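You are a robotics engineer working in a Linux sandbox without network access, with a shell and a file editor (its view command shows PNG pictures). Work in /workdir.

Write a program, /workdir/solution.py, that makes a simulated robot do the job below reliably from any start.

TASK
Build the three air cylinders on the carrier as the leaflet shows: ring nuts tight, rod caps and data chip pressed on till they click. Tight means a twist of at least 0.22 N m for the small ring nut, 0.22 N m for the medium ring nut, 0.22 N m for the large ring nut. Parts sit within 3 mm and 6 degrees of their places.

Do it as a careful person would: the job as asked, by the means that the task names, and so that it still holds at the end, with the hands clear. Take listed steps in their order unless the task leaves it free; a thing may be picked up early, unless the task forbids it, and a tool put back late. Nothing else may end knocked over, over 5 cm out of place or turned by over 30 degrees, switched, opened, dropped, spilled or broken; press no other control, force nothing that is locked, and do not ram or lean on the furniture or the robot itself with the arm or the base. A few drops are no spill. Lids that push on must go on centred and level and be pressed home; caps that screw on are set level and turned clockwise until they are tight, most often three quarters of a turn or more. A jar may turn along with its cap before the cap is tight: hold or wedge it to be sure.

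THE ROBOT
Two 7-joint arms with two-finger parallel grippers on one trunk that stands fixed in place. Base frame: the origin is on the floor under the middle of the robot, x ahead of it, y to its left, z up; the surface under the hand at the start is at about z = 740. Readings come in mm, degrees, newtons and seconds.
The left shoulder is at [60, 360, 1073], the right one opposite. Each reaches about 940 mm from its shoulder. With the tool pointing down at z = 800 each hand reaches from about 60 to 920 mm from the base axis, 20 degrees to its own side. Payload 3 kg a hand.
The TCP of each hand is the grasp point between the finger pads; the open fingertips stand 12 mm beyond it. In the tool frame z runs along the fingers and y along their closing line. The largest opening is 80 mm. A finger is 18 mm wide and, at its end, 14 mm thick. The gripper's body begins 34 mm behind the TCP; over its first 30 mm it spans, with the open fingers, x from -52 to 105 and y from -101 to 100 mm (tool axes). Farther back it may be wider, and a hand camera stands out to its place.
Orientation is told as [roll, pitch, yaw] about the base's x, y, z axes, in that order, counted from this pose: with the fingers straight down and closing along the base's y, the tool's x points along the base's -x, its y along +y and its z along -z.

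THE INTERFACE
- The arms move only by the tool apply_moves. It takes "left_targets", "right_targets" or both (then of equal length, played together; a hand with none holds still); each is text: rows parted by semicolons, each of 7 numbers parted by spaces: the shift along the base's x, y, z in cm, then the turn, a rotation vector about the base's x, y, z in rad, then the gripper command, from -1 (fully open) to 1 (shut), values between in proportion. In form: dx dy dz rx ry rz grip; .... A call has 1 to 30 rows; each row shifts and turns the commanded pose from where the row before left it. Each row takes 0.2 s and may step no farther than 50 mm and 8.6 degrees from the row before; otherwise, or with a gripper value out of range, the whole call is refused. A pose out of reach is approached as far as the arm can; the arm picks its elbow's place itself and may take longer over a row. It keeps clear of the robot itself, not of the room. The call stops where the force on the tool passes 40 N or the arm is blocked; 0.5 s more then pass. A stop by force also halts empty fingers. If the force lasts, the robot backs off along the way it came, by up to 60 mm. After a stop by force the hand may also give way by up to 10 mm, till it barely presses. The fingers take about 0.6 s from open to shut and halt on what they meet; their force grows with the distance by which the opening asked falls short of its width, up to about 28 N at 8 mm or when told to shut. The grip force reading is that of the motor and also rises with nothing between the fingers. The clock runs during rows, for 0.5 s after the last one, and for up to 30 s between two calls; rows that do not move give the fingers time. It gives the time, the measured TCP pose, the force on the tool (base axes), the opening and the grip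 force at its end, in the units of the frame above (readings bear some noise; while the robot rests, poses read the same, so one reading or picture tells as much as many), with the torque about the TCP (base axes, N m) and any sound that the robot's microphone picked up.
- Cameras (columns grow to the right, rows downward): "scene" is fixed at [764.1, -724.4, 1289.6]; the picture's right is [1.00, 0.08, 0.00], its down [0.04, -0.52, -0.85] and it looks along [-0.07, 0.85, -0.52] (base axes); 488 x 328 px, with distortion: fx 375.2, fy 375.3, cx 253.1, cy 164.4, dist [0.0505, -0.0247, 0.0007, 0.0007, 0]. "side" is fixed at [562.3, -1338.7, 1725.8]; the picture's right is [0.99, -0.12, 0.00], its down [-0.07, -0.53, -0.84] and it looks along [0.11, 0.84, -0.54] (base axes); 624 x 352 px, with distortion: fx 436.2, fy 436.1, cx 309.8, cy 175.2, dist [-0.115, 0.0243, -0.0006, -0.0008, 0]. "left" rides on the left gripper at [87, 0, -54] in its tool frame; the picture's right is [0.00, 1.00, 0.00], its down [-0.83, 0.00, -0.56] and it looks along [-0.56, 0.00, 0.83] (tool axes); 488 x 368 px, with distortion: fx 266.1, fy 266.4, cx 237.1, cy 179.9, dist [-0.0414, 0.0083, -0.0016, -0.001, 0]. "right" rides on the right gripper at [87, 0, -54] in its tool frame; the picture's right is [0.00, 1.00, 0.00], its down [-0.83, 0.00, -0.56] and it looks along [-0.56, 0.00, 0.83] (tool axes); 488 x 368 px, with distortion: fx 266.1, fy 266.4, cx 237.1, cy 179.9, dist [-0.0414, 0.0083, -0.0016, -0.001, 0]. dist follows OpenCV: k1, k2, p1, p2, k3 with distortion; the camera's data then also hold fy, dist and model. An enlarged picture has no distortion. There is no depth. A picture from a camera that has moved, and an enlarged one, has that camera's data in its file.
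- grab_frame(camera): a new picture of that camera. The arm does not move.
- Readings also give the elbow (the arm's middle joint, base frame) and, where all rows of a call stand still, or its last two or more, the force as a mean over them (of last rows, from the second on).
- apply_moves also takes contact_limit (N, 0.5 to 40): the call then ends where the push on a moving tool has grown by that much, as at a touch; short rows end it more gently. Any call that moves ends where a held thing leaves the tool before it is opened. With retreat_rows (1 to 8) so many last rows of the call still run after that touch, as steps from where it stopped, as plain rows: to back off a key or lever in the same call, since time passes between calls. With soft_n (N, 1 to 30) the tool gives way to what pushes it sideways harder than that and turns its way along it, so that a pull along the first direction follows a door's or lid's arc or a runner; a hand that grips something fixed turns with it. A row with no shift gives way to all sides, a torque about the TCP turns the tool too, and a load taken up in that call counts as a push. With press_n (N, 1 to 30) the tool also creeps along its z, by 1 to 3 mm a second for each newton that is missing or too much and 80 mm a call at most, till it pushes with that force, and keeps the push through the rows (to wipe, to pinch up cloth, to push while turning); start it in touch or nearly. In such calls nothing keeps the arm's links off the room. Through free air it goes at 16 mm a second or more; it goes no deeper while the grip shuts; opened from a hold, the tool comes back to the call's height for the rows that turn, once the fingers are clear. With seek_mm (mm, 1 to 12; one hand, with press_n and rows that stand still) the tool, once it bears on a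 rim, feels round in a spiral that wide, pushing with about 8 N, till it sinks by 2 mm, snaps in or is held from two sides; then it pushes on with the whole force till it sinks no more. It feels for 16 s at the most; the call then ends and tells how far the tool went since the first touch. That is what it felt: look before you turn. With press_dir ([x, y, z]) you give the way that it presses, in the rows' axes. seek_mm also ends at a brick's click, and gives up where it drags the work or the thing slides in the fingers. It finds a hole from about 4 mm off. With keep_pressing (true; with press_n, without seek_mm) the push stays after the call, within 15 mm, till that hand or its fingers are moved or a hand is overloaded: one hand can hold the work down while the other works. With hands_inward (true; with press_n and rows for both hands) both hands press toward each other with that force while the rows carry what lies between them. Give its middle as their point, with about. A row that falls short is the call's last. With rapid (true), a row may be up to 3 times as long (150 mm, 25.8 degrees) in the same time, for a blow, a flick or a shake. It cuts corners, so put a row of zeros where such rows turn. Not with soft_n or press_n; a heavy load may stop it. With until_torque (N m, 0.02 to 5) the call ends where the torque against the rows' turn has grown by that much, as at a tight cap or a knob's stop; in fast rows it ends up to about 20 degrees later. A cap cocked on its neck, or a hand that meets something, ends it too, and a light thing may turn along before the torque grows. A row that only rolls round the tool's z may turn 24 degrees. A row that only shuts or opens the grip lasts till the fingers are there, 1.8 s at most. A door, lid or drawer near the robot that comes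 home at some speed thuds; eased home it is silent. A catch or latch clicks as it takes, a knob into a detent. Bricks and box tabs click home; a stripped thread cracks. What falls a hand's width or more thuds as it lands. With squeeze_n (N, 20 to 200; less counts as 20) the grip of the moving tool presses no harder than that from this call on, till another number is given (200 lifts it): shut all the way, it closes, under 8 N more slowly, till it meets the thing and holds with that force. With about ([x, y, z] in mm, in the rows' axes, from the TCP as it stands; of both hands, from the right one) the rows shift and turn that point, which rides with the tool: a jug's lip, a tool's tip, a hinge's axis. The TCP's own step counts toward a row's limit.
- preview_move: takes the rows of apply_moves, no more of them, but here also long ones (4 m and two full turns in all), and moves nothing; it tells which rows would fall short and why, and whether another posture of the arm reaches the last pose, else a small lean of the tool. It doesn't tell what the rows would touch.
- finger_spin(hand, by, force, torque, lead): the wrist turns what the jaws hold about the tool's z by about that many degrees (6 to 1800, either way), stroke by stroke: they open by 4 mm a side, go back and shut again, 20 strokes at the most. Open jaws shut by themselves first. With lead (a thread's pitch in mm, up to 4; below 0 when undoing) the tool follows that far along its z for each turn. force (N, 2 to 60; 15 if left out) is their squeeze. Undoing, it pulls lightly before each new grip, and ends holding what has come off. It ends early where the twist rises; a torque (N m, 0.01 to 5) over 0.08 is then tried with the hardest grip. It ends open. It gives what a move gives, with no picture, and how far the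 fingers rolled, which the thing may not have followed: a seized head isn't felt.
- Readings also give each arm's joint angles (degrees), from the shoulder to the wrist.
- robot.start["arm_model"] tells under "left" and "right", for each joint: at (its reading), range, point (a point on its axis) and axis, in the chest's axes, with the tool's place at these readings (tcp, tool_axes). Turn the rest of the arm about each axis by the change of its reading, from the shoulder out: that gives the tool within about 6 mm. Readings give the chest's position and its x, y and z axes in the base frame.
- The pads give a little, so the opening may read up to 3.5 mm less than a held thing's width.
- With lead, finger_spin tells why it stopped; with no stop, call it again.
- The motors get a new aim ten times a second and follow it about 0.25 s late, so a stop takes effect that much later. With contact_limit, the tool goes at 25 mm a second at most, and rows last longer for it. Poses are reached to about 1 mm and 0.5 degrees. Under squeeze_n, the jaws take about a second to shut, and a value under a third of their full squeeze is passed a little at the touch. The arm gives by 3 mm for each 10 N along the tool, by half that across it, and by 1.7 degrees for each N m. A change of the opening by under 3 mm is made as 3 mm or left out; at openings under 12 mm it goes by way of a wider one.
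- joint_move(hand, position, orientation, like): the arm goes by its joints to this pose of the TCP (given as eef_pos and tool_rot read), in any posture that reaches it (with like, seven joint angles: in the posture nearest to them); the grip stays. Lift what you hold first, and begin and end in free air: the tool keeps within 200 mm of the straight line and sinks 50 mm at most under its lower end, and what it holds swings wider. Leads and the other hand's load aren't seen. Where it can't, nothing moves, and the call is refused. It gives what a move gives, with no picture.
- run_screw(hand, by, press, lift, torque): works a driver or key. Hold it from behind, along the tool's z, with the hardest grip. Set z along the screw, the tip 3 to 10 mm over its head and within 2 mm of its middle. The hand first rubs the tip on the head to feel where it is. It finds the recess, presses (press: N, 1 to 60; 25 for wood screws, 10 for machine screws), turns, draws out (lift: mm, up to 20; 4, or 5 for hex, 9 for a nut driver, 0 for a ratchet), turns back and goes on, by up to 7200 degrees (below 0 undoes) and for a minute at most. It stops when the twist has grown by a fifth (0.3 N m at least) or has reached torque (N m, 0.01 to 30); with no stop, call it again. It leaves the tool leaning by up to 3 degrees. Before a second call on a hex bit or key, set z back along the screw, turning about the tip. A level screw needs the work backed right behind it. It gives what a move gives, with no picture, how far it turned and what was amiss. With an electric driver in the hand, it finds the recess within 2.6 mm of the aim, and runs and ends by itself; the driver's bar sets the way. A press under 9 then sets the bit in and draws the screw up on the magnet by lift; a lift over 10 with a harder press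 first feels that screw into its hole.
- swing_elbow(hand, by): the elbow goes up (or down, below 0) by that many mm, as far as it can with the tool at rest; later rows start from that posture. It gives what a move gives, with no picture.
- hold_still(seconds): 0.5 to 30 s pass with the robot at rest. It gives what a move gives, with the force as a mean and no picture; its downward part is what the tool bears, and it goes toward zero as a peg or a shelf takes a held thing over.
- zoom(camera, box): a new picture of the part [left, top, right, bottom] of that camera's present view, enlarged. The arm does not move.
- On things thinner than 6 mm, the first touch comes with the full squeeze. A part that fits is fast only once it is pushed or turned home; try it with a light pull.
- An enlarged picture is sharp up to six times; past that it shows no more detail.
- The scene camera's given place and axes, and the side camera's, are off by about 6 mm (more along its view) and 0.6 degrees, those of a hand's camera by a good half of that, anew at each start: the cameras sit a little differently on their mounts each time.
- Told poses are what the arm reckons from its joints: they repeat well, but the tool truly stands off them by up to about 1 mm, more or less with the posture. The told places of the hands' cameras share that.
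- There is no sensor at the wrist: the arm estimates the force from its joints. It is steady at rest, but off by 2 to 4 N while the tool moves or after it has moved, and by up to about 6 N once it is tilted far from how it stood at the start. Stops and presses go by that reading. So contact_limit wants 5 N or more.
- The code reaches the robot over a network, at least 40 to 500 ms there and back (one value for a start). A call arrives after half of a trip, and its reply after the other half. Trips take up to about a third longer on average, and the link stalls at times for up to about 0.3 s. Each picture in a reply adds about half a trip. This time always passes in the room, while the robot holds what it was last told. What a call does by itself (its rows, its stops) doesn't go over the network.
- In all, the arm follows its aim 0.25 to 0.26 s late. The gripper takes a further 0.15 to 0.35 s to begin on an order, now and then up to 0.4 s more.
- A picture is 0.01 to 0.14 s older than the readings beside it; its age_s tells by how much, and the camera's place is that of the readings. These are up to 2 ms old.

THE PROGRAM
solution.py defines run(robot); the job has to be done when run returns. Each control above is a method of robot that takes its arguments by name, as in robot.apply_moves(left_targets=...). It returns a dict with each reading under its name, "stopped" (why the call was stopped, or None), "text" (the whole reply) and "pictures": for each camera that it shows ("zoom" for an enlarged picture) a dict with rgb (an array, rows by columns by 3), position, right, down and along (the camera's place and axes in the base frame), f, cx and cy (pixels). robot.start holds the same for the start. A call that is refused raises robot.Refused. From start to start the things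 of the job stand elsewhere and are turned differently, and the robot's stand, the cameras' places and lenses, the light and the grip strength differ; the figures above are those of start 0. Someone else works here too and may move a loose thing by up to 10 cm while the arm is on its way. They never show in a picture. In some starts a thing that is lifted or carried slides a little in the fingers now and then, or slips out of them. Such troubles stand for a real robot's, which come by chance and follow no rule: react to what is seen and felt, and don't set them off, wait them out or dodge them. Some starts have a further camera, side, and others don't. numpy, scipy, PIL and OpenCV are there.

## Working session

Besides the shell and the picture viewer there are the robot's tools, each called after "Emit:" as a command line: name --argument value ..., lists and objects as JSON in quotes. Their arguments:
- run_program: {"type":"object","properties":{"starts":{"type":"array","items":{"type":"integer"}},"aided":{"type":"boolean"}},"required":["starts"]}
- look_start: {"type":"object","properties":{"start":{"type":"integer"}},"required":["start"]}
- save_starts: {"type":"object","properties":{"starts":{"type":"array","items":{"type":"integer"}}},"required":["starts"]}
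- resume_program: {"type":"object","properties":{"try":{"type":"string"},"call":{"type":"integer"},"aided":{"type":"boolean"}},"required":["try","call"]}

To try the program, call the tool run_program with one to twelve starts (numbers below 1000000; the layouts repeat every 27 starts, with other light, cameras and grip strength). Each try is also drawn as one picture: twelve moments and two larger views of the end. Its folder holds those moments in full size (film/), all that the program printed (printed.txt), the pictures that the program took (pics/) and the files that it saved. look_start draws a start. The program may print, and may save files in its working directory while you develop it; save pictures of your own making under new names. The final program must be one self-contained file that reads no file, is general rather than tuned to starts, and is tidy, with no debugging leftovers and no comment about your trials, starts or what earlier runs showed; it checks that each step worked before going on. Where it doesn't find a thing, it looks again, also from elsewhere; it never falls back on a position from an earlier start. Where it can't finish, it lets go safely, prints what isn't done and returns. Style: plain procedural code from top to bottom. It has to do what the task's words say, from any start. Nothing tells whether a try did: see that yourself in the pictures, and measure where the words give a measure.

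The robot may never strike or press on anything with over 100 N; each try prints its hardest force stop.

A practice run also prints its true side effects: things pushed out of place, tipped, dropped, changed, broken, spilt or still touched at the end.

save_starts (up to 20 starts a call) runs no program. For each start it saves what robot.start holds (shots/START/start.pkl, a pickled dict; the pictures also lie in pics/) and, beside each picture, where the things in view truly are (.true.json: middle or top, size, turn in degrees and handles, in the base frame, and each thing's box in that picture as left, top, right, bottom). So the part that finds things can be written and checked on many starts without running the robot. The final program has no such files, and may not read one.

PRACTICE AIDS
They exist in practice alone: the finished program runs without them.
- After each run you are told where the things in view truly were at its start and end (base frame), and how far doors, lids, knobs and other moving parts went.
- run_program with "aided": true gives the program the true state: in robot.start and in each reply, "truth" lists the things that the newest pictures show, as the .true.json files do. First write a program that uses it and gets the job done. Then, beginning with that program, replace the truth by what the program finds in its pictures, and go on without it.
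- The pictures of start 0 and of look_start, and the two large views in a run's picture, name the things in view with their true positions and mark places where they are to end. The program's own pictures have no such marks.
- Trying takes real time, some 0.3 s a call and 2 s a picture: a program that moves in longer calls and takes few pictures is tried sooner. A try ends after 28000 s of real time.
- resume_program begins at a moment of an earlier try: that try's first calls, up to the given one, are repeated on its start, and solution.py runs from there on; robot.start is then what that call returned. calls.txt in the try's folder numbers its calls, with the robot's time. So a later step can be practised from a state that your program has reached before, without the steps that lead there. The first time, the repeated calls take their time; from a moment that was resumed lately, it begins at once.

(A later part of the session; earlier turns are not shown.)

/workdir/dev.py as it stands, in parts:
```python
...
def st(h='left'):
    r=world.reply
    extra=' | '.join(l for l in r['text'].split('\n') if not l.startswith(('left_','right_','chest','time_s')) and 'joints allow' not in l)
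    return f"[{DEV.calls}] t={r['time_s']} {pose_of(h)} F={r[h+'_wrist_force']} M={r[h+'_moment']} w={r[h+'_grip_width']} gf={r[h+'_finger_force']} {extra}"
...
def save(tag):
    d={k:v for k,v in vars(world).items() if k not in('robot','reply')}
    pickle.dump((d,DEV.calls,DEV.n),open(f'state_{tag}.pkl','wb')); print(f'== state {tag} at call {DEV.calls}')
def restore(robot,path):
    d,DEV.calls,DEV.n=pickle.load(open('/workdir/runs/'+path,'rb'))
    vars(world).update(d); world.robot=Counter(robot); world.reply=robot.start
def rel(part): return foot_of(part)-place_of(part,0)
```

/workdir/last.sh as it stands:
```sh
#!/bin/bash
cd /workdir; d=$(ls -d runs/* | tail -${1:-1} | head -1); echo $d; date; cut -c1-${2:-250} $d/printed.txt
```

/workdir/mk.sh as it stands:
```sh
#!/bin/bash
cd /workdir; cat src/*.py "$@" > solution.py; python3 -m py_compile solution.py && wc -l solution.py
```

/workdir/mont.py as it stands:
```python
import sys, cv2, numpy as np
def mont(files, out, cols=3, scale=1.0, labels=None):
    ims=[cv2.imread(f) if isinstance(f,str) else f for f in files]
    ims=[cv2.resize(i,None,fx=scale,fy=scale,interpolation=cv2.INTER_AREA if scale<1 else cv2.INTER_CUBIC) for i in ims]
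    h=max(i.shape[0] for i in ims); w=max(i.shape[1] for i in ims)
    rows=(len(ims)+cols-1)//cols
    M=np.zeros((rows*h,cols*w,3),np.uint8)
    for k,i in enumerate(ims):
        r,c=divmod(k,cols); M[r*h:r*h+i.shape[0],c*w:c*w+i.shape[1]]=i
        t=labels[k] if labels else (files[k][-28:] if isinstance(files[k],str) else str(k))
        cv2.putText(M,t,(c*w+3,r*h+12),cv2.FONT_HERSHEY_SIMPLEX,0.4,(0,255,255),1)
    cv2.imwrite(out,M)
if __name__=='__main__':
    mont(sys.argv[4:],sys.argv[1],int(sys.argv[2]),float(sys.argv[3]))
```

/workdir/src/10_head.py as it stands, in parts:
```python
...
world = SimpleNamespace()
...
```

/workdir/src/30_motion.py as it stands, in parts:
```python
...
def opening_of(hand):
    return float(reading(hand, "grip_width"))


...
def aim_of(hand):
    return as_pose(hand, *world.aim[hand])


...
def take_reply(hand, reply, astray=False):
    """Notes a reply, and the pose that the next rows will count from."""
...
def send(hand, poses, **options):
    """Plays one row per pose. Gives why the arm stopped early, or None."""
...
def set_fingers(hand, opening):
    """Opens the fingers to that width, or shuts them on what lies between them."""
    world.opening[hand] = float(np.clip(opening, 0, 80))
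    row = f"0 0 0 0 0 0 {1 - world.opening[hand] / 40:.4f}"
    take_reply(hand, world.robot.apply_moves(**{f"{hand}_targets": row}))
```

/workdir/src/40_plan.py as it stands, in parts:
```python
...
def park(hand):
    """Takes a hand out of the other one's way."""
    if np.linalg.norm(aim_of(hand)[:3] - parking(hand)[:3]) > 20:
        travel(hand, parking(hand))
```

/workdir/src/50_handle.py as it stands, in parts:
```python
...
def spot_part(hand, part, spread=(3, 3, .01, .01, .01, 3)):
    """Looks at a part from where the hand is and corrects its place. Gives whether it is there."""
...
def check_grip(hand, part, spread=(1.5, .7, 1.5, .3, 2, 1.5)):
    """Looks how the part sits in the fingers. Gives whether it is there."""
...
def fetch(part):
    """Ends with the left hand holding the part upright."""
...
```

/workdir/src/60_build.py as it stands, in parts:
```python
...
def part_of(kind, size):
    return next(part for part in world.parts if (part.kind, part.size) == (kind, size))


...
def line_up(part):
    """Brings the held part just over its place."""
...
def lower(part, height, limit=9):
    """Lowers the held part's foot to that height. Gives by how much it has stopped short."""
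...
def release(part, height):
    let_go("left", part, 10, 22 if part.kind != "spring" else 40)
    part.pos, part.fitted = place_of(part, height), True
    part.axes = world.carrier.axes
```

```bash
cd /workdir; cat >> dev.py <<'E'
def tr(word):
    for t in world.robot.grab_frame(camera='left').get('truth',[]):
        if word in t['name']: print('   T',t['name'],t['centre'],t['yaw'],t['tilt'],{k:v for k,v in t.items() if k not in('name','centre','yaw','tilt','size','foot_top_z')})
E
cat > x9.py <<'E'
def spin(part,by,torque):
    r=world.robot.finger_spin(hand='left',by=by,force=15,torque=torque,lead=1.5); take_reply('left',r,True)
    world.opening['left']=opening_of('left'); world.held['left']=None
    print('SPIN',torque,rel(part),st())
def twist(part,deg,tq):
    set_fingers('left',0); take_reply('left',world.robot.hold_still(seconds=.5)); print('  grip',st())
    a=aim_of('left')
    send('left',[a+[0,0,0,-k*.5,0] for k in range(1,int(deg*2)+1)],until_torque=tq); print('  twist',tq,st())
    take_reply('left',world.robot.hold_still(seconds=.5)); print('  still',st())
    set_fingers('left',part.width+10); print('  open',st())
    tr(part.name)
def run(robot):
    restore(robot,'011_start2/state_nut.pkl')
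    for size in range(3):
        part=part_of('ring nut',size)
        if size: fetch(part); line_up(part)
        print(part.name,part.grip[0],rel(part),st())
        short=lower(part,62); print('LOW',rel(part),st())
        spin(part,1440,.3); tr(part.name)
        twist(part,12,.3); twist(part,12,.45)
        release(part,65)
        spot_part('left',part,(.8,.8,2,.01,.01,.01))
    save('caps')
    for size in range(3):
        part=part_of('rod cap',size)
        fetch(part); line_up(part); print(part.name,part.grip[0],rel(part),st())
        short=lower(part,100); print('LOW',rel(part),st()); tr(part.name)
        send('left',[aim_of('left')]*10,press_n=22); print(rel(part),st()); tr(part.name)
        check_grip('left',part)
        release(part,106)
        spot_part('left',part,(.8,.8,2,.01,.01,.01))
    park('left')
E
./mk.sh dev.py x9.py
```

```text
1304 solution.py
```

Emit:
resume_program --try "011_start2" --call 306 --aided true

```text
start 2: the program ran to its end; ended at 1182 s after 191 calls; force stops 0; side effects: none; picture: runs/015_start2/film.png
truly, at the start (base frame, mm): small barrel middle [828.0, 378.0, 771.0], turned -71.0 degrees; small piston middle [583.0, 5.0, 788.0], turned -107.0 degrees; small spring middle [691.0, 492.0, 757.0], turned -100.0 degrees; small guide bush middle [627.0, 417.0, 751.0], turned -83.0 degrees; medium barrel middle [815.0, -77.0, 771.0], turned -108.0 degrees; medium piston middle [717.0, 324.0, 788.0], turned -83.0 degrees; medium spring middle [622.0, -157.0, 757.0], turned -77.0 degrees; medium guide bush middle [763.0, 444.0, 751.0], turned -95.0 degrees; large barrel middle [740.0, -70.0, 771.0], turned -87.0 degrees; large piston middle [643.0, 291.0, 788.0], turned -93.0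 degrees; large spring middle [592.0, -70.0, 757.0], turned -75.0 degrees; large guide bush middle [911.0, 370.0, 751.0], turned -113.0 degrees; small ring nut middle [814.0, -184.0, 748.0], turned -84.0 degrees; small rod cap middle [722.0, -138.0, 748.0], turned -101.0 degrees; medium ring nut middle [650.0, 571.0, 748.0], turned -101.0 degrees; medium rod cap middle [705.0, -187.0, 748.0], turned -96.0 degrees
truly, at the end (base frame, mm): small barrel middle [766.0, 242.0, 783.0], turned -90.0 degrees; small piston middle [766.0, 242.0, 810.0], turned -74.0 degrees; small guide bush middle [766.0, 242.0, 819.0], turned -89.0 degrees; medium barrel middle [766.0, 160.0, 783.0], turned -91.0 degrees; medium piston middle [766.0, 160.0, 810.0], turned -71.0 degrees; medium guide bush middle [766.0, 160.0, 819.0], turned -102.0 degrees; large barrel middle [766.0, 68.0, 783.0], turned 0.0 degrees; large piston middle [766.0, 68.0, 810.0], turned -87.0 degrees; large guide bush middle [766.0, 68.0, 819.0], turned -137.0 degrees; small ring nut middle [766.0, 242.0, 813.0], turned -64.0 degrees; small rod cap middle [766.0, 242.0, 858.0], turned -62.0 degrees; medium ring nut middle [766.0, 160.0, 813.0], turned -143.0 degrees; medium rod cap middle [766.0, 160.0, 858.0], turned -55.0 degrees; large ring nut middle [766.0, 68.0, 813.0], turned -72.0 degrees; large rod cap middle [766.0, 68.0, 858.0], turned -124.0 degrees; data chip middle [721.0, 202.0, 761.0], turned -99.0 degrees
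s line, as far along as the tool got
   T medium rod cap [766.0, 160.0, 858.0] -55.0 0 {}
[  2.5   -0.51 106.26] [459] t=1110.6 [768.6 159.4 864.1  -0.    0.8] F=[-4.4, 1.8, 22.3] M=[-0.06, -0.12, 0.13] w=19.1 gf=20.2 
   T medium rod cap [767.0, 159.0, 857.0] -55.0 1 {}
   fit 116 medium rod cap (held) sup=1.00 pos=[768.09 159.28 848.08] d=[-0.29 -0.06  1.97] tilt=[-0.58 -0.2 ] yaw=40.3
   fit 117 medium rod cap sup=1.00 pos=[766.62 160.12 848.61] d=[0.75 0.27 2.76] tilt=[ 0. -0.] yaw=0.1
   fit 118 large rod cap sup=0.93 pos=[934.37 501.92 739.85] d=[-1.2  -1.01 -0.  ] tilt=[0. 0.] yaw=0.0
   fit 119 large rod cap sup=0.97 pos=[934.63 501.75 739.85] d=[ 0.26 -0.18 -0.  ] tilt=[0. 0.] yaw=0.0
   fit 120 large rod cap (held) sup=0.94 pos=[934.37 502.05 754.37] d=[-0.06  0.01 -0.28] tilt=[0.14 0.02] yaw=-0.0
   fit 121 large rod cap (held) sup=0.96 pos=[789.39 493.97 753.41] d=[0.12 0.01 0.05] tilt=[0.03 0.02] yaw=-0.0
   fit 122 large rod cap sup=1.00 pos=[789.9  494.07 739.85] d=[ 0.42 -0.44 -0.  ] tilt=[ 0. -0.] yaw=-0.0
   fit 123 large rod cap sup=0.96 pos=[789.53 492.31 739.85] d=[-0.37 -1.76 -0.  ] tilt=[ 0. -0.] yaw=-0.0
   fit 124 large rod cap (held) sup=0.98 pos=[790.99 492.59 754.41] d=[ 1.06  0.08 -0.83] tilt=[-0.03 -0.  ] yaw=-0.0
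   fit 125 large rod cap (held) sup=1.00 pos=[767.04  65.04 869.81] d=[ 0.06 -0.05 -0.01] tilt=[-0.15  0.01] yaw=-10.4
large rod cap [-0.67 -0.13 17.49] [ -0.02  -0.32 122.86] [488] t=1166.4 [765.8  67.1 880.2   0.2  -0.1] F=[0.6, 0.2, 1.2] M=[-0.13, -0.06, 0.22] w=23.0 gf=19.5 
!  [489] stopped in row 9 (left hand): the force on the tool changed by as much as was asked; the commanded pose now lies on the row's line, as far along as the tool got []
LOW [ -0.02  -0.02 109.46] [489] t=1169.1 [765.8  67.4 866.8   0.2  -0.1] F=[1.3, -0.2, 0.7] M=[-0.15, 0.1, 0.16] w=23.0 gf=20.5 stopped in row 9 (left hand): the force on the tool changed by as much as was asked; the commanded pose now lies on the row's line, as far along as the tool got
   T large rod cap [766.0, 68.0, 859.0] -125.0 0 {}
!  [491] None ['heard: snap']
[  1.87  -0.12 106.67] [491] t=1172.3 [767.5  67.3 864.    0.3   0.5] F=[-6.1, 2.6, 21.2] M=[-0.12, -0.1, 0.25] w=23.0 gf=19.8 heard: snap
   T large rod cap [767.0, 67.0, 857.0] -125.0 1 {}
   fit 126 large rod cap (held) sup=0.88 pos=[768.1   67.21 847.91] d=[-0.22  0.01  1.4 ] tilt=[-0.44 -0.19] yaw=-10.3
   fit 127 large rod cap sup=0.85 pos=[766.97  68.27 848.56] d=[0.51 0.99 2.72] tilt=[0. 0.] yaw=0.1
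```

```bash
cd /workdir; grep -v "^   fit.*held" runs/015_start2/printed.txt | sed 's/the force on the tool changed by.*//' | cut -c1-220
```

```text
small ring nut [-0.68 -0.07 22.25] [ -0.25   0.39 121.61] [306] t=593.9 [765.1 242.4 883.7  -0.    0.4] F=[1.0, 0.2, 0.4] M=[-0.09, -0.1, 0.13] w=40.3 gf=19.6 
!  [307] stopped in row 18 (left hand): 
LOW [-0.05  0.09 69.61] [307] t=598.3 [765.3 242.1 831.7  -0.    0.4] F=[0.7, 0.0, 2.4] M=[-0.03, -0.03, 0.08] w=40.3 gf=19.8 stopped in row 18 (left hand): 
!  [308] the twist at the wrist rose to the torque asked for []
SPIN 0.3 [-0.94 -0.57 65.71] [308] t=670.1 [ 765.9  241.7  827.8 -147.1    0.1] F=[-0.8, -0.9, 1.0] M=[-0.03, -0.19, 0.18] w=61.2 gf=0.0 fingers rolled: 1073.0 | strokes: 8 | stopped: the twist at the wrist rose to the t
   T small ring nut [766.0, 242.0, 813.0] -63.0 0 {}
  grip [311] t=673.3 [ 766.   241.7  827.9 -147.1    0.1] F=[-0.9, -1.0, 1.1] M=[-0.04, -0.15, 0.2] w=41.0 gf=20.3 
!  [312] stopped in row 23 (left hand): the torque grew by the amount asked; the commanded pose is now the measured one []
  twist 0.3 [312] t=681.3 [ 765.7  241.9  828.1 -157.5    0.2] F=[0.8, -1.5, 0.9] M=[0.14, 0.02, 0.23] w=41.4 gf=19.9 stopped in row 23 (left hand): the torque grew by the amount asked; the commanded pose is now the meas
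  still [313] t=682.6 [ 765.7  241.9  828.1 -157.5    0.2] F=[1.0, -1.8, 0.9] M=[0.16, 0.04, 0.23] w=41.4 gf=20.2 
  open [314] t=684.1 [ 765.7  241.9  828.  -157.5    0.3] F=[0.8, -1.6, 1.0] M=[0.15, 0.01, 0.16] w=52.2 gf=0.1 
   T small ring nut [766.0, 242.0, 813.0] -66.0 0 {}
  grip [317] t=687.9 [ 765.7  241.8  828.  -157.5    0.3] F=[0.7, -1.5, 1.0] M=[0.15, 0.0, 0.19] w=41.4 gf=20.1 
  twist 0.45 [318] t=693.9 [ 765.7  241.8  828.1 -169.4    0.2] F=[0.0, -1.1, 0.2] M=[0.01, -0.12, 0.23] w=40.3 gf=17.7 
  still [319] t=695.2 [ 765.7  241.8  828.1 -169.4    0.2] F=[0.1, -1.2, 0.3] M=[0.02, -0.12, 0.24] w=40.3 gf=17.2 
  open [320] t=696.5 [ 765.7  241.8  828.1 -169.4    0.2] F=[0.0, -1.4, 0.3] M=[0.03, -0.14, 0.17] w=52.2 gf=0.1 
   T small ring nut [766.0, 242.0, 813.0] -66.0 0 {}
   fit 83 small ring nut sup=0.91 pos=[766.36 242.16 805.21] d=[0.17 0.23 0.37] tilt=[-0. -0.] yaw=0.1
   fit 84 medium ring nut sup=0.80 pos=[649.45 570.73 739.85] d=[-0.42 -0.68 -0.  ] tilt=[-0. -0.] yaw=-0.0
   fit 85 medium ring nut sup=0.60 pos=[649.74 571.03 739.85] d=[ 0.29  0.29 -0.  ] tilt=[ 0. -0.] yaw=-0.0
medium ring nut [ 0.97 -0.03 21.41] [  0.51  -0.48 121.04] [337] t=728.5 [767.3 159.4 882.3  -0.    0. ] F=[-0.7, -0.4, 1.6] M=[-0.15, -0.17, 0.17] w=48.2 gf=19.8 
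!  [338] stopped in row 17 (left hand): 
LOW [ 0.11 -0.18 69.64] [338] t=732.7 [766.9 159.7 830.9   0.    0. ] F=[-1.0, -1.7, 1.4] M=[0.01, -0.08, 0.17] w=48.2 gf=20.0 stopped in row 17 (left hand): 
!  [339] the twist at the wrist rose to the torque asked for []
SPIN 0.3 [ 0.85  0.3  66.34] [339] t=805.7 [ 765.8  159.8  827.6 -159.5    0.1] F=[-0.7, -0.5, 0.3] M=[0.03, -0.19, 0.16] w=73.4 gf=0.0 fingers rolled: 1082.0 | strokes: 8 | stopped: the twist at the wrist rose to the to
   T medium ring nut [766.0, 160.0, 813.0] -141.0 0 {}
  grip [342] t=809.6 [ 765.8  159.8  827.6 -159.5    0.1] F=[-0.8, -1.0, 0.0] M=[0.04, -0.21, 0.18] w=47.5 gf=19.4 
!  [343] stopped in row 7 (left hand): the torque grew by the amount asked; the commanded pose is now the measured one []
  twist 0.3 [343] t=811.7 [ 765.7  159.8  827.6 -161.6    0.1] F=[-0.8, 0.5, 1.1] M=[-0.03, -0.22, 0.2] w=47.5 gf=20.2 stopped in row 7 (left hand): the torque grew by the amount asked; the commanded pose is now the meas
  still [344] t=813.1 [ 765.7  159.8  827.6 -161.6    0.1] F=[-0.9, 0.5, 1.2] M=[-0.02, -0.2, 0.18] w=47.5 gf=20.2 
  open [345] t=814.3 [ 765.8  159.8  827.7 -161.6    0.1] F=[-0.7, 0.4, 1.0] M=[0.0, -0.19, 0.13] w=59.4 gf=0.0 
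   T medium ring nut [766.0, 160.0, 813.0] -143.0 0 {}
  grip [348] t=818.0 [ 765.7  159.8  827.6 -161.6    0.1] F=[-0.6, 0.3, 1.3] M=[-0.01, -0.19, 0.15] w=47.5 gf=19.9 
  twist 0.45 [349] t=827.2 [ 765.9  159.9  827.7 -172.9    0.2] F=[0.5, -1.3, 1.2] M=[0.16, 0.04, 0.45] w=48.2 gf=19.5 
  still [350] t=828.5 [ 765.9  159.9  827.7 -172.9    0.2] F=[0.4, -1.3, 1.0] M=[0.16, 0.03, 0.44] w=48.2 gf=20.0 
  open [351] t=829.8 [ 765.9  159.8  827.7 -173.4    0.2] F=[1.4, -0.8, 1.9] M=[0.09, 0.13, 0.12] w=59.4 gf=0.2 
   T medium ring nut [766.0, 160.0, 813.0] -144.0 0 {}
   fit 88 medium ring nut sup=0.75 pos=[765.69 159.9  804.36] d=[-0.12  0.04 -0.49] tilt=[ 0. -0.] yaw=0.1
   fit 89 large ring nut sup=0.96 pos=[ 728.05 -273.36  739.85] d=[0.63 0.49 0.  ] tilt=[-0. -0.] yaw=-0.0
   fit 90 large ring nut sup=0.74 pos=[ 728.54 -272.83  739.85] d=[0.48 0.53 0.  ] tilt=[-0.  0.] yaw=-0.0
   fit 93 large ring nut sup=0.95 pos=[ 611.17 -165.16  739.85] d=[ 0.48 -0.54 -0.  ] tilt=[ 0. -0.] yaw=0.0
   fit 94 large ring nut sup=0.97 pos=[ 611.75 -163.94  739.85] d=[ 0.59  1.21 -0.  ] tilt=[ 0. -0.] yaw=0.0
large ring nut [ 0.84 -0.07 20.45] [ -0.19  -0.31 123.5 ] [380] t=889.6 [766.3  67.5 883.8  -0.1   0.2] F=[-0.8, -1.2, -0.5] M=[0.0, -0.2, 0.21] w=56.5 gf=20.6 
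!  [381] stopped in row 18 (left hand): 
LOW [ 0.04 -0.21 69.4 ] [381] t=894.1 [766.5  67.6 829.7  -0.1   0.3] F=[-0.1, 0.6, 3.1] M=[-0.13, -0.14, 0.11] w=56.5 gf=20.3 stopped in row 18 (left hand): 
!  [382] the twist at the wrist rose to the torque asked for []
SPIN 0.3 [ 1.31  1.02 64.41] [382] t=964.1 [ 766.2   68.1  824.7 -145.2   -0.6] F=[-0.5, -0.3, -0.3] M=[-0.06, -0.24, 0.21] w=71.6 gf=0.0 fingers rolled: 1082.0 | strokes: 8 | stopped: the twist at the wrist rose to the 
   T large ring nut [766.0, 68.0, 813.0] -71.0 0 {}
  grip [385] t=967.9 [ 766.2   68.1  824.7 -145.2   -0.6] F=[-0.2, -0.3, -0.4] M=[-0.07, -0.2, 0.22] w=54.7 gf=19.8 
!  [386] stopped in row 6 (left hand): the torque grew by the amount asked; the commanded pose is now the measured one []
  twist 0.3 [386] t=970.3 [ 766.2   68.   824.7 -147.1   -0.6] F=[-1.6, 0.2, 1.1] M=[-0.16, -0.35, 0.19] w=54.7 gf=20.0 stopped in row 6 (left hand): the torque grew by the amount asked; the commanded pose is now the mea
  still [387] t=971.6 [ 766.2   68.   824.7 -147.1   -0.7] F=[-1.5, 0.2, 1.1] M=[-0.17, -0.34, 0.16] w=54.7 gf=20.1 
  open [388] t=973.0 [ 766.2   67.9  824.7 -147.1   -0.7] F=[-1.1, -0.4, 1.3] M=[-0.13, -0.34, 0.16] w=67.0 gf=0.0 
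   T large ring nut [766.0, 68.0, 813.0] -73.0 0 {}
  grip [391] t=976.8 [ 766.1   68.1  824.7 -147.1   -0.6] F=[0.3, -0.7, 1.7] M=[-0.12, -0.17, 0.17] w=54.7 gf=20.0 
!  [392] stopped in row 4 (left hand): the torque grew by the amount asked; the commanded pose is now the measured one []
  twist 0.45 [392] t=978.6 [ 766.2   68.   824.7 -147.9   -0.6] F=[-1.0, -0.3, 0.4] M=[-0.16, -0.28, 0.23] w=54.7 gf=20.0 stopped in row 4 (left hand): the torque grew by the amount asked; the commanded pose is now the m
  still [393] t=979.9 [ 766.2   68.   824.7 -147.9   -0.6] F=[-1.0, -0.2, 0.5] M=[-0.15, -0.27, 0.21] w=54.7 gf=20.2 
  open [394] t=981.2 [ 766.1   67.9  824.7 -147.9   -0.6] F=[-0.6, 0.3, 0.5] M=[-0.19, -0.25, 0.18] w=67.0 gf=0.0 
   T large ring nut [766.0, 68.0, 813.0] -73.0 0 {}
   fit 97 large ring nut sup=0.84 pos=[766.09  67.95 804.81] d=[ 0.37  0.21 -0.04] tilt=[-0.  0.] yaw=0.1
== state caps at call 398
   fit 98 small rod cap sup=1.00 pos=[ 722.12 -137.82  739.85] d=[-0.2   0.65 -0.  ] tilt=[-0.  0.] yaw=-0.0
   fit 99 small rod cap sup=1.00 pos=[ 722.88 -138.27  739.85] d=[ 0.76 -0.45 -0.  ] tilt=[-0.  0.] yaw=0.0
   fit 102 small rod cap sup=1.00 pos=[ 670.56 -105.86  739.85] d=[-0.66 -0.62 -0.  ] tilt=[-0.  0.] yaw=-0.0
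   fit 103 small rod cap sup=1.00 pos=[ 670.68 -106.27  739.85] d=[ 0.12 -0.41 -0.  ] tilt=[-0. -0.] yaw=-0.0
small rod cap [-1.   -0.12 17.38] [  0.11  -0.15 122.77] [422] t=1039.0 [765.4 241.8 880.   -0.2   0. ] F=[2.0, -0.7, 1.2] M=[-0.03, 0.02, 0.18] w=17.3 gf=19.8 
!  [423] stopped in row 10 (left hand): 
LOW [  0.61  -0.15 108.27] [423] t=1042.0 [765.9 241.8 865.5  -0.2   0. ] F=[0.3, 0.1, 0.2] M=[-0.21, -0.07, 0.22] w=17.3 gf=20.0 heard: snap | stopped in row 10 (left hand): 
   T small rod cap [766.0, 242.0, 858.0] -63.0 0 {}
[  2.09  -0.25 106.88] [425] t=1045.2 [767.2 241.7 864.1  -0.1   0.6] F=[-1.5, 1.5, 20.5] M=[-0.1, 0.16, 0.16] w=17.3 gf=19.7 
   T small rod cap [767.0, 242.0, 857.0] -63.0 1 {}
   fit 107 small rod cap sup=1.00 pos=[766.51 241.63 848.42] d=[ 0.23 -0.19  2.57] tilt=[ 0. -0.] yaw=0.1
   fit 108 medium rod cap sup=1.00 pos=[ 705.29 -187.42  739.85] d=[ 0.2   0.49 -0.  ] tilt=[-0.  0.] yaw=-0.0
   fit 109 medium rod cap sup=1.00 pos=[ 705.49 -188.45  739.85] d=[ 0.2  -1.03 -0.  ] tilt=[-0.  0.] yaw=-0.0
   fit 112 medium rod cap sup=1.00 pos=[ 641.06 -136.76  739.85] d=[-0.51 -0.39 -0.  ] tilt=[-0.  0.] yaw=-0.0
   fit 113 medium rod cap sup=0.98 pos=[ 641.07 -136.84  739.85] d=[ 0.01 -0.08 -0.  ] tilt=[-0. -0.] yaw=-0.0
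medium rod cap [ 0.48 -0.06 17.98] [  0.18   0.39 119.67] [456] t=1104.6 [766.5 160.3 877.5   0.    0.1] F=[0.4, 0.2, 1.1] M=[-0.19, -0.07, 0.18] w=19.1 gf=19.8 
!  [457] stopped in row 9 (left hand): 
LOW [  0.68   0.19 108.87] [457] t=1107.3 [767.  160.1 866.7   0.    0.1] F=[1.0, -1.5, -0.2] M=[-0.01, -0.11, 0.09] w=19.1 gf=20.1 heard: snap | stopped in row 9 (left hand): 
   T medium rod cap [766.0, 160.0, 858.0] -55.0 0 {}
[  2.5   -0.51 106.26] [459] t=1110.6 [768.6 159.4 864.1  -0.    0.8] F=[-4.4, 1.8, 22.3] M=[-0.06, -0.12, 0.13] w=19.1 gf=20.2 
   T medium rod cap [767.0, 159.0, 857.0] -55.0 1 {}
   fit 117 medium rod cap sup=1.00 pos=[766.62 160.12 848.61] d=[0.75 0.27 2.76] tilt=[ 0. -0.] yaw=0.1
   fit 118 large rod cap sup=0.93 pos=[934.37 501.92 739.85] d=[-1.2  -1.01 -0.  ] tilt=[0. 0.] yaw=0.0
   fit 119 large rod cap sup=0.97 pos=[934.63 501.75 739.85] d=[ 0.26 -0.18 -0.  ] tilt=[0. 0.] yaw=0.0
   fit 122 large rod cap sup=1.00 pos=[789.9  494.07 739.85] d=[ 0.42 -0.44 -0.  ] tilt=[ 0. -0.] yaw=-0.0
   fit 123 large rod cap sup=0.96 pos=[789.53 492.31 739.85] d=[-0.37 -1.76 -0.  ] tilt=[ 0. -0.] yaw=-0.0
large rod cap [-0.67 -0.13 17.49] [ -0.02  -0.32 122.86] [488] t=1166.4 [765.8  67.1 880.2   0.2  -0.1] F=[0.6, 0.2, 1.2] M=[-0.13, -0.06, 0.22] w=23.0 gf=19.5 
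!  [489] stopped in row 9 (left hand): 
LOW [ -0.02  -0.02 109.46] [489] t=1169.1 [765.8  67.4 866.8   0.2  -0.1] F=[1.3, -0.2, 0.7] M=[-0.15, 0.1, 0.16] w=23.0 gf=20.5 stopped in row 9 (left hand): 
   T large rod cap [766.0, 68.0, 859.0] -125.0 0 {}
!  [491] None ['heard: snap']
[  1.87  -0.12 106.67] [491] t=1172.3 [767.5  67.3 864.    0.3   0.5] F=[-6.1, 2.6, 21.2] M=[-0.12, -0.1, 0.25] w=23.0 gf=19.8 heard: snap
   T large rod cap [767.0, 67.0, 857.0] -125.0 1 {}
   fit 127 large rod cap sup=0.85 pos=[766.97  68.27 848.56] d=[0.51 0.99 2.72] tilt=[0. 0.] yaw=0.1
```

View /workdir/runs/015_start2/film.png

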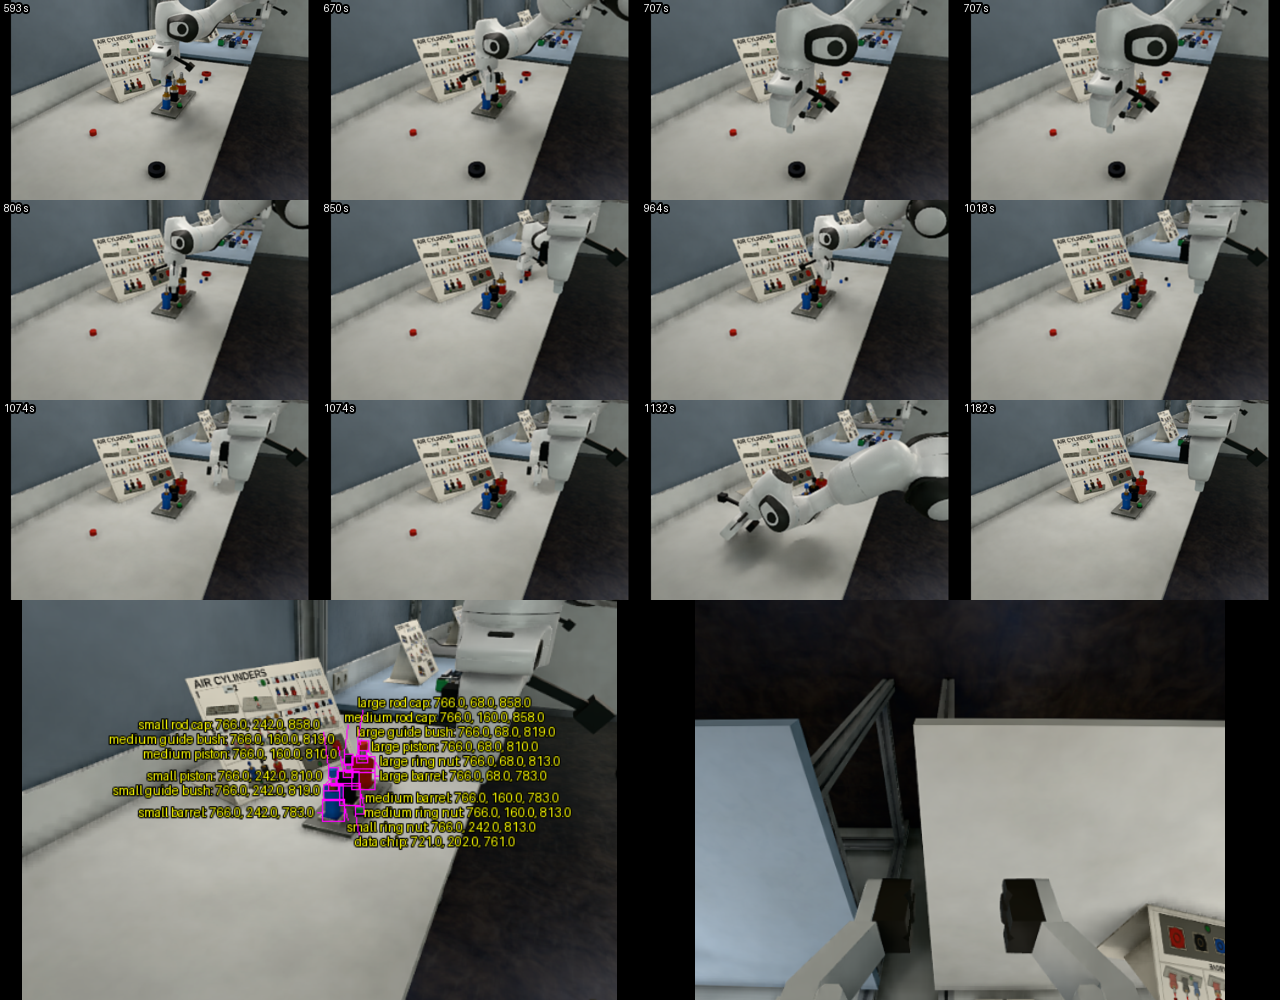

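```bash
cd /workdir; cat > x9.py <<'E'
def spin(part,by,torque):
    r=world.robot.finger_spin(hand='left',by=by,force=15,torque=torque,lead=1.5*np.sign(by)); take_reply('left',r,True)
    world.opening['left']=opening_of('left'); world.held['left']=None
    T={t['name']:t for t in world.robot.grab_frame(camera='left').get('truth',[])}
    print('SPIN',by,torque,[(T[n]['yaw'],T[n]['centre'][2]) for n in ('small ring nut','small barrel') if n in T],st())
def run(robot):
    restore(robot,'011_start2/state_nut.pkl')
    part=part_of('ring nut',0)
    short=lower(part,62)
    spin(part,1440,.07)
    for t in (.12,.17,.22,.3,.4): spin(part,120,t)
    for t in (.15,.22,.3): spin(part,-20,t)
    for t in (.3,.4,.5,.7,1.0,1.5): spin(part,120,t)
E
./mk.sh dev.py x9.py
```

```text
1285 solution.py
```

Emit:
resume_program --try "011_start2" --call 306 --aided true

```text
start 2: the program ran to its end; ended at 887 s after 31 calls; force stops 0; side effects: none; picture: runs/016_start2/film.png
truly, at the start (base frame, mm): small barrel middle [828.0, 378.0, 771.0], turned -71.0 degrees; small piston middle [583.0, 5.0, 788.0], turned -107.0 degrees; small spring middle [691.0, 492.0, 757.0], turned -100.0 degrees; small guide bush middle [627.0, 417.0, 751.0], turned -83.0 degrees; medium barrel middle [815.0, -77.0, 771.0], turned -108.0 degrees; medium piston middle [717.0, 324.0, 788.0], turned -83.0 degrees; medium spring middle [622.0, -157.0, 757.0], turned -77.0 degrees; medium guide bush middle [763.0, 444.0, 751.0], turned -95.0 degrees; large barrel middle [740.0, -70.0, 771.0], turned -87.0 degrees; large piston middle [643.0, 291.0, 788.0], turned -93.0 degrees; large spring middle [592.0, -70.0, 757.0], turned -75.0 degrees; large guide bush middle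 [911.0, 370.0, 751.0], turned -113.0 degrees; small ring nut middle [814.0, -184.0, 748.0], turned -84.0 degrees; small rod cap middle [722.0, -138.0, 748.0], turned -101.0 degrees; medium ring nut middle [650.0, 571.0, 748.0], turned -101.0 degrees; medium rod cap middle [705.0, -187.0, 748.0], turned -96.0 degrees
truly, at the end (base frame, mm): small barrel middle [766.0, 242.0, 783.0], turned -91.0 degrees; small piston middle [766.0, 242.0, 810.0], turned -78.0 degrees; small guide bush middle [766.0, 242.0, 819.0], turned -92.0 degrees; medium barrel middle [766.0, 160.0, 783.0], turned -90.0 degrees; medium piston middle [766.0, 160.0, 810.0], turned -70.0 degrees; medium guide bush middle [766.0, 160.0, 819.0], turned -102.0 degrees; large barrel middle [766.0, 68.0, 783.0], turned 0.0 degrees; large piston middle [766.0, 67.0, 810.0], turned -87.0 degrees; large guide bush middle [766.0, 67.0, 819.0], turned -135.0 degrees; small ring nut middle [766.0, 242.0, 813.0], turned -65.0 degrees; small rod cap middle [722.0, -138.0, 748.0], turned -101.0 degrees; medium ring nut middle [650.0, 571.0, 748.0], turned -101.0 degrees; medium rod cap middle [705.0, -187.0, 748.0], turned -96.0 degrees; large ring nut middle [728.0, -273.0, 748.0], turned -103.0 degrees; large rod cap middle [935.0, 502.0, 748.0], turned -114.0 degrees; data chip middle [721.0, 202.0, 761.0], turned -99.0 degrees
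8] the twist at the wrist rose to the torque asked for []
SPIN 120 0.4 [(-61.0, 813.0), (-89.0, 783.0)] [319] t=740.2 [ 765.4  241.9  829.7 -144.2    0.3] F=[-1.1, 0.1, 0.3] M=[0.02, -0.29, 0.16] w=61.6 gf=0.0 fingers rolled: 83.0 | strokes: 3 | stopped: the twist at the wrist rose to the torque asked for
!  [320] the twist at the wrist rose to the torque asked for []
SPIN -20 0.15 [(-63.0, 813.0), (-91.0, 783.0)] [321] t=753.6 [ 765.6  241.8  830.  -134.5    0.4] F=[2.3, -0.7, 0.6] M=[0.07, 0.17, 0.22] w=61.9 gf=0.0 fingers rolled: -2.0 | strokes: 2 | stopped: the twist at the wrist rose to the torque asked for
!  [322] the twist at the wrist rose to the torque asked for []
SPIN -20 0.22 [(-63.0, 813.0), (-91.0, 783.0)] [323] t=766.3 [ 765.6  241.5  830.1 -127.5    0.5] F=[0.5, 0.5, -0.4] M=[-0.2, 0.0, 0.18] w=60.8 gf=0.1 fingers rolled: -2.0 | strokes: 2 | stopped: the twist at the wrist rose to the torque asked for
SPIN -20 0.3 [(-60.0, 813.0), (-89.0, 783.0)] [325] t=772.2 [ 765.7  241.1  830.1 -107.6    0.5] F=[-0.4, -0.7, 0.4] M=[-0.04, -0.15, 0.07] w=61.9 gf=0.0 fingers rolled: -20.0 | strokes: 1
!  [326] the twist at the wrist rose to the torque asked for []
SPIN 120 0.3 [(-60.0, 813.0), (-89.0, 783.0)] [327] t=785.4 [ 765.5  240.6  830.  -116.4    0.5] F=[-0.3, 0.2, 0.4] M=[-0.13, -0.09, 0.21] w=60.8 gf=0.0 fingers rolled: 2.0 | strokes: 2 | stopped: the twist at the wrist rose to the torque asked for
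!  [328] the twist at the wrist rose to the torque asked for []
SPIN 120 0.4 [(-61.0, 813.0), (-89.0, 783.0)] [329] t=799.0 [ 764.6  240.6  830.2 -143.6    0.6] F=[0.7, -1.0, -1.0] M=[0.09, 0.0, 0.16] w=62.6 gf=0.1 fingers rolled: 12.0 | strokes: 2 | stopped: the twist at the wrist rose to the torque asked for
SPIN 120 0.5 [(-64.0, 813.0), (-91.0, 783.0)] [331] t=816.6 [ 766.5  241.5  830.3 -202.8    0.3] F=[-1.3, -0.5, 1.1] M=[-0.05, -0.16, 0.09] w=62.3 gf=0.1 fingers rolled: 120.0 | strokes: 2
SPIN 120 0.7 [(-64.0, 813.0), (-91.0, 783.0)] [333] t=841.2 [ 766.5  241.6  830.4 -202.1    0.3] F=[-1.1, -0.8, 0.8] M=[0.02, -0.19, 0.13] w=60.8 gf=0.1 fingers rolled: 120.0 | strokes: 2
SPIN 120 1.0 [(-65.0, 813.0), (-91.0, 783.0)] [335] t=864.5 [ 766.3  241.4  830.2 -201.1    0.3] F=[-0.7, -0.1, 0.6] M=[-0.07, -0.18, 0.13] w=60.8 gf=0.0 fingers rolled: 120.0 | strokes: 2
SPIN 120 1.5 [(-65.0, 813.0), (-91.0, 783.0)] [337] t=886.8 [ 766.6  241.6  830.4 -200.8   -0.1] F=[0.3, -1.2, 1.2] M=[-0.01, -0.02, 0.16] w=60.8 gf=0.1 fingers rolled: 120.0 | strokes: 2
```

```bash
cd /workdir; ./last.sh 1 330 | grep -v '^!'
```

```text
runs/016_start2
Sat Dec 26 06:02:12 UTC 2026
SPIN 1440 0.07 [(156.0, 815.0), (-91.0, 783.0)] [309] t=667.1 [765.5 241.8 830.1  21.8   0.3] F=[-0.4, -0.9, 1.6] M=[-0.09, -0.16, 0.19] w=61.2 gf=0.0 fingers rolled: 520.0 | strokes: 9
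SPIN 120 0.12 [(36.0, 815.0), (-91.0, 783.0)] [311] t=675.7 [765.2  242.1  830.1  -98.19   0.5 ] F=[-1.2, -1.4, 0.6] M=[-0.02, -0.25, 0.01] w=61.2 gf=0.0 fingers rolled: 120.0 | strokes: 2
SPIN 120 0.17 [(-83.0, 814.0), (-91.0, 783.0)] [313] t=684.2 [ 765.5  242.1  829.8 -218.2   -0.9] F=[-0.7, 0.8, 0.8] M=[-0.15, -0.18, 0.19] w=61.2 gf=0.0 fingers rolled: 120.0 | strokes: 2
SPIN 120 0.22 [(157.0, 814.0), (-91.0, 783.0)] [315] t=700.3 [ 765.2  242.7  829.4 -218.3   -0.7] F=[-1.6, -0.2, 0.1] M=[0.0, -0.18, 0.15] w=61.2 gf=0.1 fingers rolled: 120.0 | strokes: 2
SPIN 120 0.3 [(37.0, 813.0), (-91.0, 783.0)] [317] t=716.3 [ 765.2  242.   829.2 -218.5   -0.6] F=[1.1, -0.1, 0.6] M=[-0.05, 0.03, 0.17] w=61.2 gf=0.0 fingers rolled: 120.0 | strokes: 2
SPIN 120 0.4 [(-61.0, 813.0), (-89.0, 783.0)] [319] t=740.2 [ 765.4  241.9  829.7 -144.2    0.3] F=[-1.1, 0.1, 0.3] M=[0.02, -0.29, 0.16] w=61.6 gf=0.0 fingers rolled: 83.0 | strokes: 3 | stopped: the twist at the wrist rose to the torque asked for
SPIN -20 0.15 [(-63.0, 813.0), (-91.0, 783.0)] [321] t=753.6 [ 765.6  241.8  830.  -134.5    0.4] F=[2.3, -0.7, 0.6] M=[0.07, 0.17, 0.22] w=61.9 gf=0.0 fingers rolled: -2.0 | strokes: 2 | stopped: the twist at the wrist rose to the torque asked for
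SPIN -20 0.22 [(-63.0, 813.0), (-91.0, 783.0)] [323] t=766.3 [ 765.6  241.5  830.1 -127.5    0.5] F=[0.5, 0.5, -0.4] M=[-0.2, 0.0, 0.18] w=60.8 gf=0.1 fingers rolled: -2.0 | strokes: 2 | stopped: the twist at the wrist rose to the torque asked for
SPIN -20 0.3 [(-60.0, 813.0), (-89.0, 783.0)] [325] t=772.2 [ 765.7  241.1  830.1 -107.6    0.5] F=[-0.4, -0.7, 0.4] M=[-0.04, -0.15, 0.07] w=61.9 gf=0.0 fingers rolled: -20.0 | strokes: 1
SPIN 120 0.3 [(-60.0, 813.0), (-89.0, 783.0)] [327] t=785.4 [ 765.5  240.6  830.  -116.4    0.5] F=[-0.3, 0.2, 0.4] M=[-0.13, -0.09, 0.21] w=60.8 gf=0.0 fingers rolled: 2.0 | strokes: 2 | stopped: the twist at the wrist rose to the torque asked for
SPIN 120 0.4 [(-61.0, 813.0), (-89.0, 783.0)] [329] t=799.0 [ 764.6  240.6  830.2 -143.6    0.6] F=[0.7, -1.0, -1.0] M=[0.09, 0.0, 0.16] w=62.6 gf=0.1 fingers rolled: 12.0 | strokes: 2 | stopped: the twist at the wrist rose to the torque asked for
SPIN 120 0.5 [(-64.0, 813.0), (-91.0, 783.0)] [331] t=816.6 [ 766.5  241.5  830.3 -202.8    0.3] F=[-1.3, -0.5, 1.1] M=[-0.05, -0.16, 0.09] w=62.3 gf=0.1 fingers rolled: 120.0 | strokes: 2
SPIN 120 0.7 [(-64.0, 813.0), (-91.0, 783.0)] [333] t=841.2 [ 766.5  241.6  830.4 -202.1    0.3] F=[-1.1, -0.8, 0.8] M=[0.02, -0.19, 0.13] w=60.8 gf=0.1 fingers rolled: 120.0 | strokes: 2
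SPIN 120 1.0 [(-65.0, 813.0), (-91.0, 783.0)] [335] t=864.5 [ 766.3  241.4  830.2 -201.1    0.3] F=[-0.7, -0.1, 0.6] M=[-0.07, -0.18, 0.13] w=60.8 gf=0.0 fingers rolled: 120.0 | strokes: 2
SPIN 120 1.5 [(-65.0, 813.0), (-91.0, 783.0)] [337] t=886.8 [ 766.6  241.6  830.4 -200.8   -0.1] F=[0.3, -1.2, 1.2] M=[-0.01, -0.02, 0.16] w=60.8 gf=0.1 fingers rolled: 120.0 | strokes: 2
```

```bash
cd /workdir; for s in 2 3 4 5; do echo == $s; grep '   fit' runs/011_start$s/printed.txt | awk '{for(i=1;i<=NF;i++) if($i ~ /^sup=/){s=substr($i,5); if(s<0.72) print}}' | cut -c1-170; grep "survey\|off" runs/011_start$s/printed.txt; done
```

```text
== 2
survey 84.8 139 [765.88 159.99 739.85] [931.25  70.79 739.85] -18.546341021652182
== state survey at call 51
== 3
   fit 16 medium barrel sup=0.66 pos=[802.37 -48.75 740.18] d=[-0.51  0.08 -0.  ] tilt=[0. 0.] yaw=2.3
survey 94.1 160 [765.9  160.4  740.18] [950.11  89.48 740.18] -8.907641074608476
  off small spring [-0.93  1.65]
  off medium ring nut [-1.85  1.14]
== state survey at call 52
== 4
   fit 2 data chip sup=0.36 pos=[626.91 106.79 739.69] d=[-0.26 -0.65  0.  ] tilt=[-0.  0.] yaw=0.0
   fit 12 small barrel (held) sup=0.68 pos=[921.61 365.04 753.82] d=[ 1.06 -0.12 -0.57] tilt=[-1.05 -0.11] yaw=-26.2
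   fit 13 small barrel (held) sup=0.70 pos=[737.93 508.97 753.26] d=[ 0.04  0.04 -0.05] tilt=[-0.2  -0.16] yaw=-26.4
survey 50.1 131 [765.98 160.58 739.69] [955.57  48.02 739.69] -14.111094679055755
  off small barrel [-0.21  3.36]
  off small spring [-1.94  2.35]
  off medium guide bush [-0.94  1.86]
  off large piston [0.03 1.93]
  off large guide bush [-0.54  2.42]
== state survey at call 50
== 5
   fit 11 medium barrel sup=0.57 pos=[767.3  -74.1  741.13] d=[-0.84 -0.07 -0.  ] tilt=[ 0. -0.] yaw=13.9
   fit 12 medium barrel sup=0.48 pos=[767.09 -74.28 741.13] d=[-0.21 -0.18 -0.  ] tilt=[ 0. -0.] yaw=14.5
   fit 13 medium barrel (held) sup=0.69 pos=[767.43 -74.63 755.21] d=[ 0.65  0.05 -0.81] tilt=[0.4  0.28] yaw=16.5
   fit 14 medium barrel (held) sup=0.69 pos=[614.92  45.26 754.28] d=[ 0.29  0.19 -0.03] tilt=[0.22 0.14] yaw=15.3
   fit 15 medium barrel sup=0.19 pos=[618.75  49.01 741.13] d=[ 3.65  3.81 -0.  ] tilt=[ 0. -0.] yaw=17.5
survey 49.7 115 [766.3  158.97 741.13] [959.76 308.37 741.13] -16.110819470793903
== state survey at call 45
```

```bash
cd /workdir; python3 mont.py tmp/m.jpg 3 1 runs/011_start5/fits/011.jpg runs/011_start5/fits/012.jpg runs/011_start5/fits/014.jpg runs/011_start3/fits/016.jpg runs/011_start4/fits/002.jpg runs/011_start4/fits/012.jpg; grep -n "fit 1[0-5]\|!!" runs/011_start5/printed.txt | cut -c1-200
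```

```text
18:   fit 10 small barrel sup=0.88 pos=[765.86 241.02 753.13] d=[-0.18  0.3   0.  ] tilt=[ 0. -0.] yaw=0.2
19:   fit 11 medium barrel sup=0.57 pos=[767.3  -74.1  741.13] d=[-0.84 -0.07 -0.  ] tilt=[ 0. -0.] yaw=13.9
20:   fit 12 medium barrel sup=0.48 pos=[767.09 -74.28 741.13] d=[-0.21 -0.18 -0.  ] tilt=[ 0. -0.] yaw=14.5
21:   fit 13 medium barrel (held) sup=0.69 pos=[767.43 -74.63 755.21] d=[ 0.65  0.05 -0.81] tilt=[0.4  0.28] yaw=16.5
22:   fit 14 medium barrel (held) sup=0.69 pos=[614.92  45.26 754.28] d=[ 0.29  0.19 -0.03] tilt=[0.22 0.14] yaw=15.3
23:!! [93] moved medium barrel [615.  45. 771.] -> [659.  14. 771.] {'size': [42.0, 42.0, 62.0], 'yaw': -136.0, 'tilt': 0, 'foot_top_z': [740.0, 802.0]}
24:   fit 15 medium barrel sup=0.19 pos=[618.75  49.01 741.13] d=[ 3.65  3.81 -0.  ] tilt=[ 0. -0.] yaw=17.5
```

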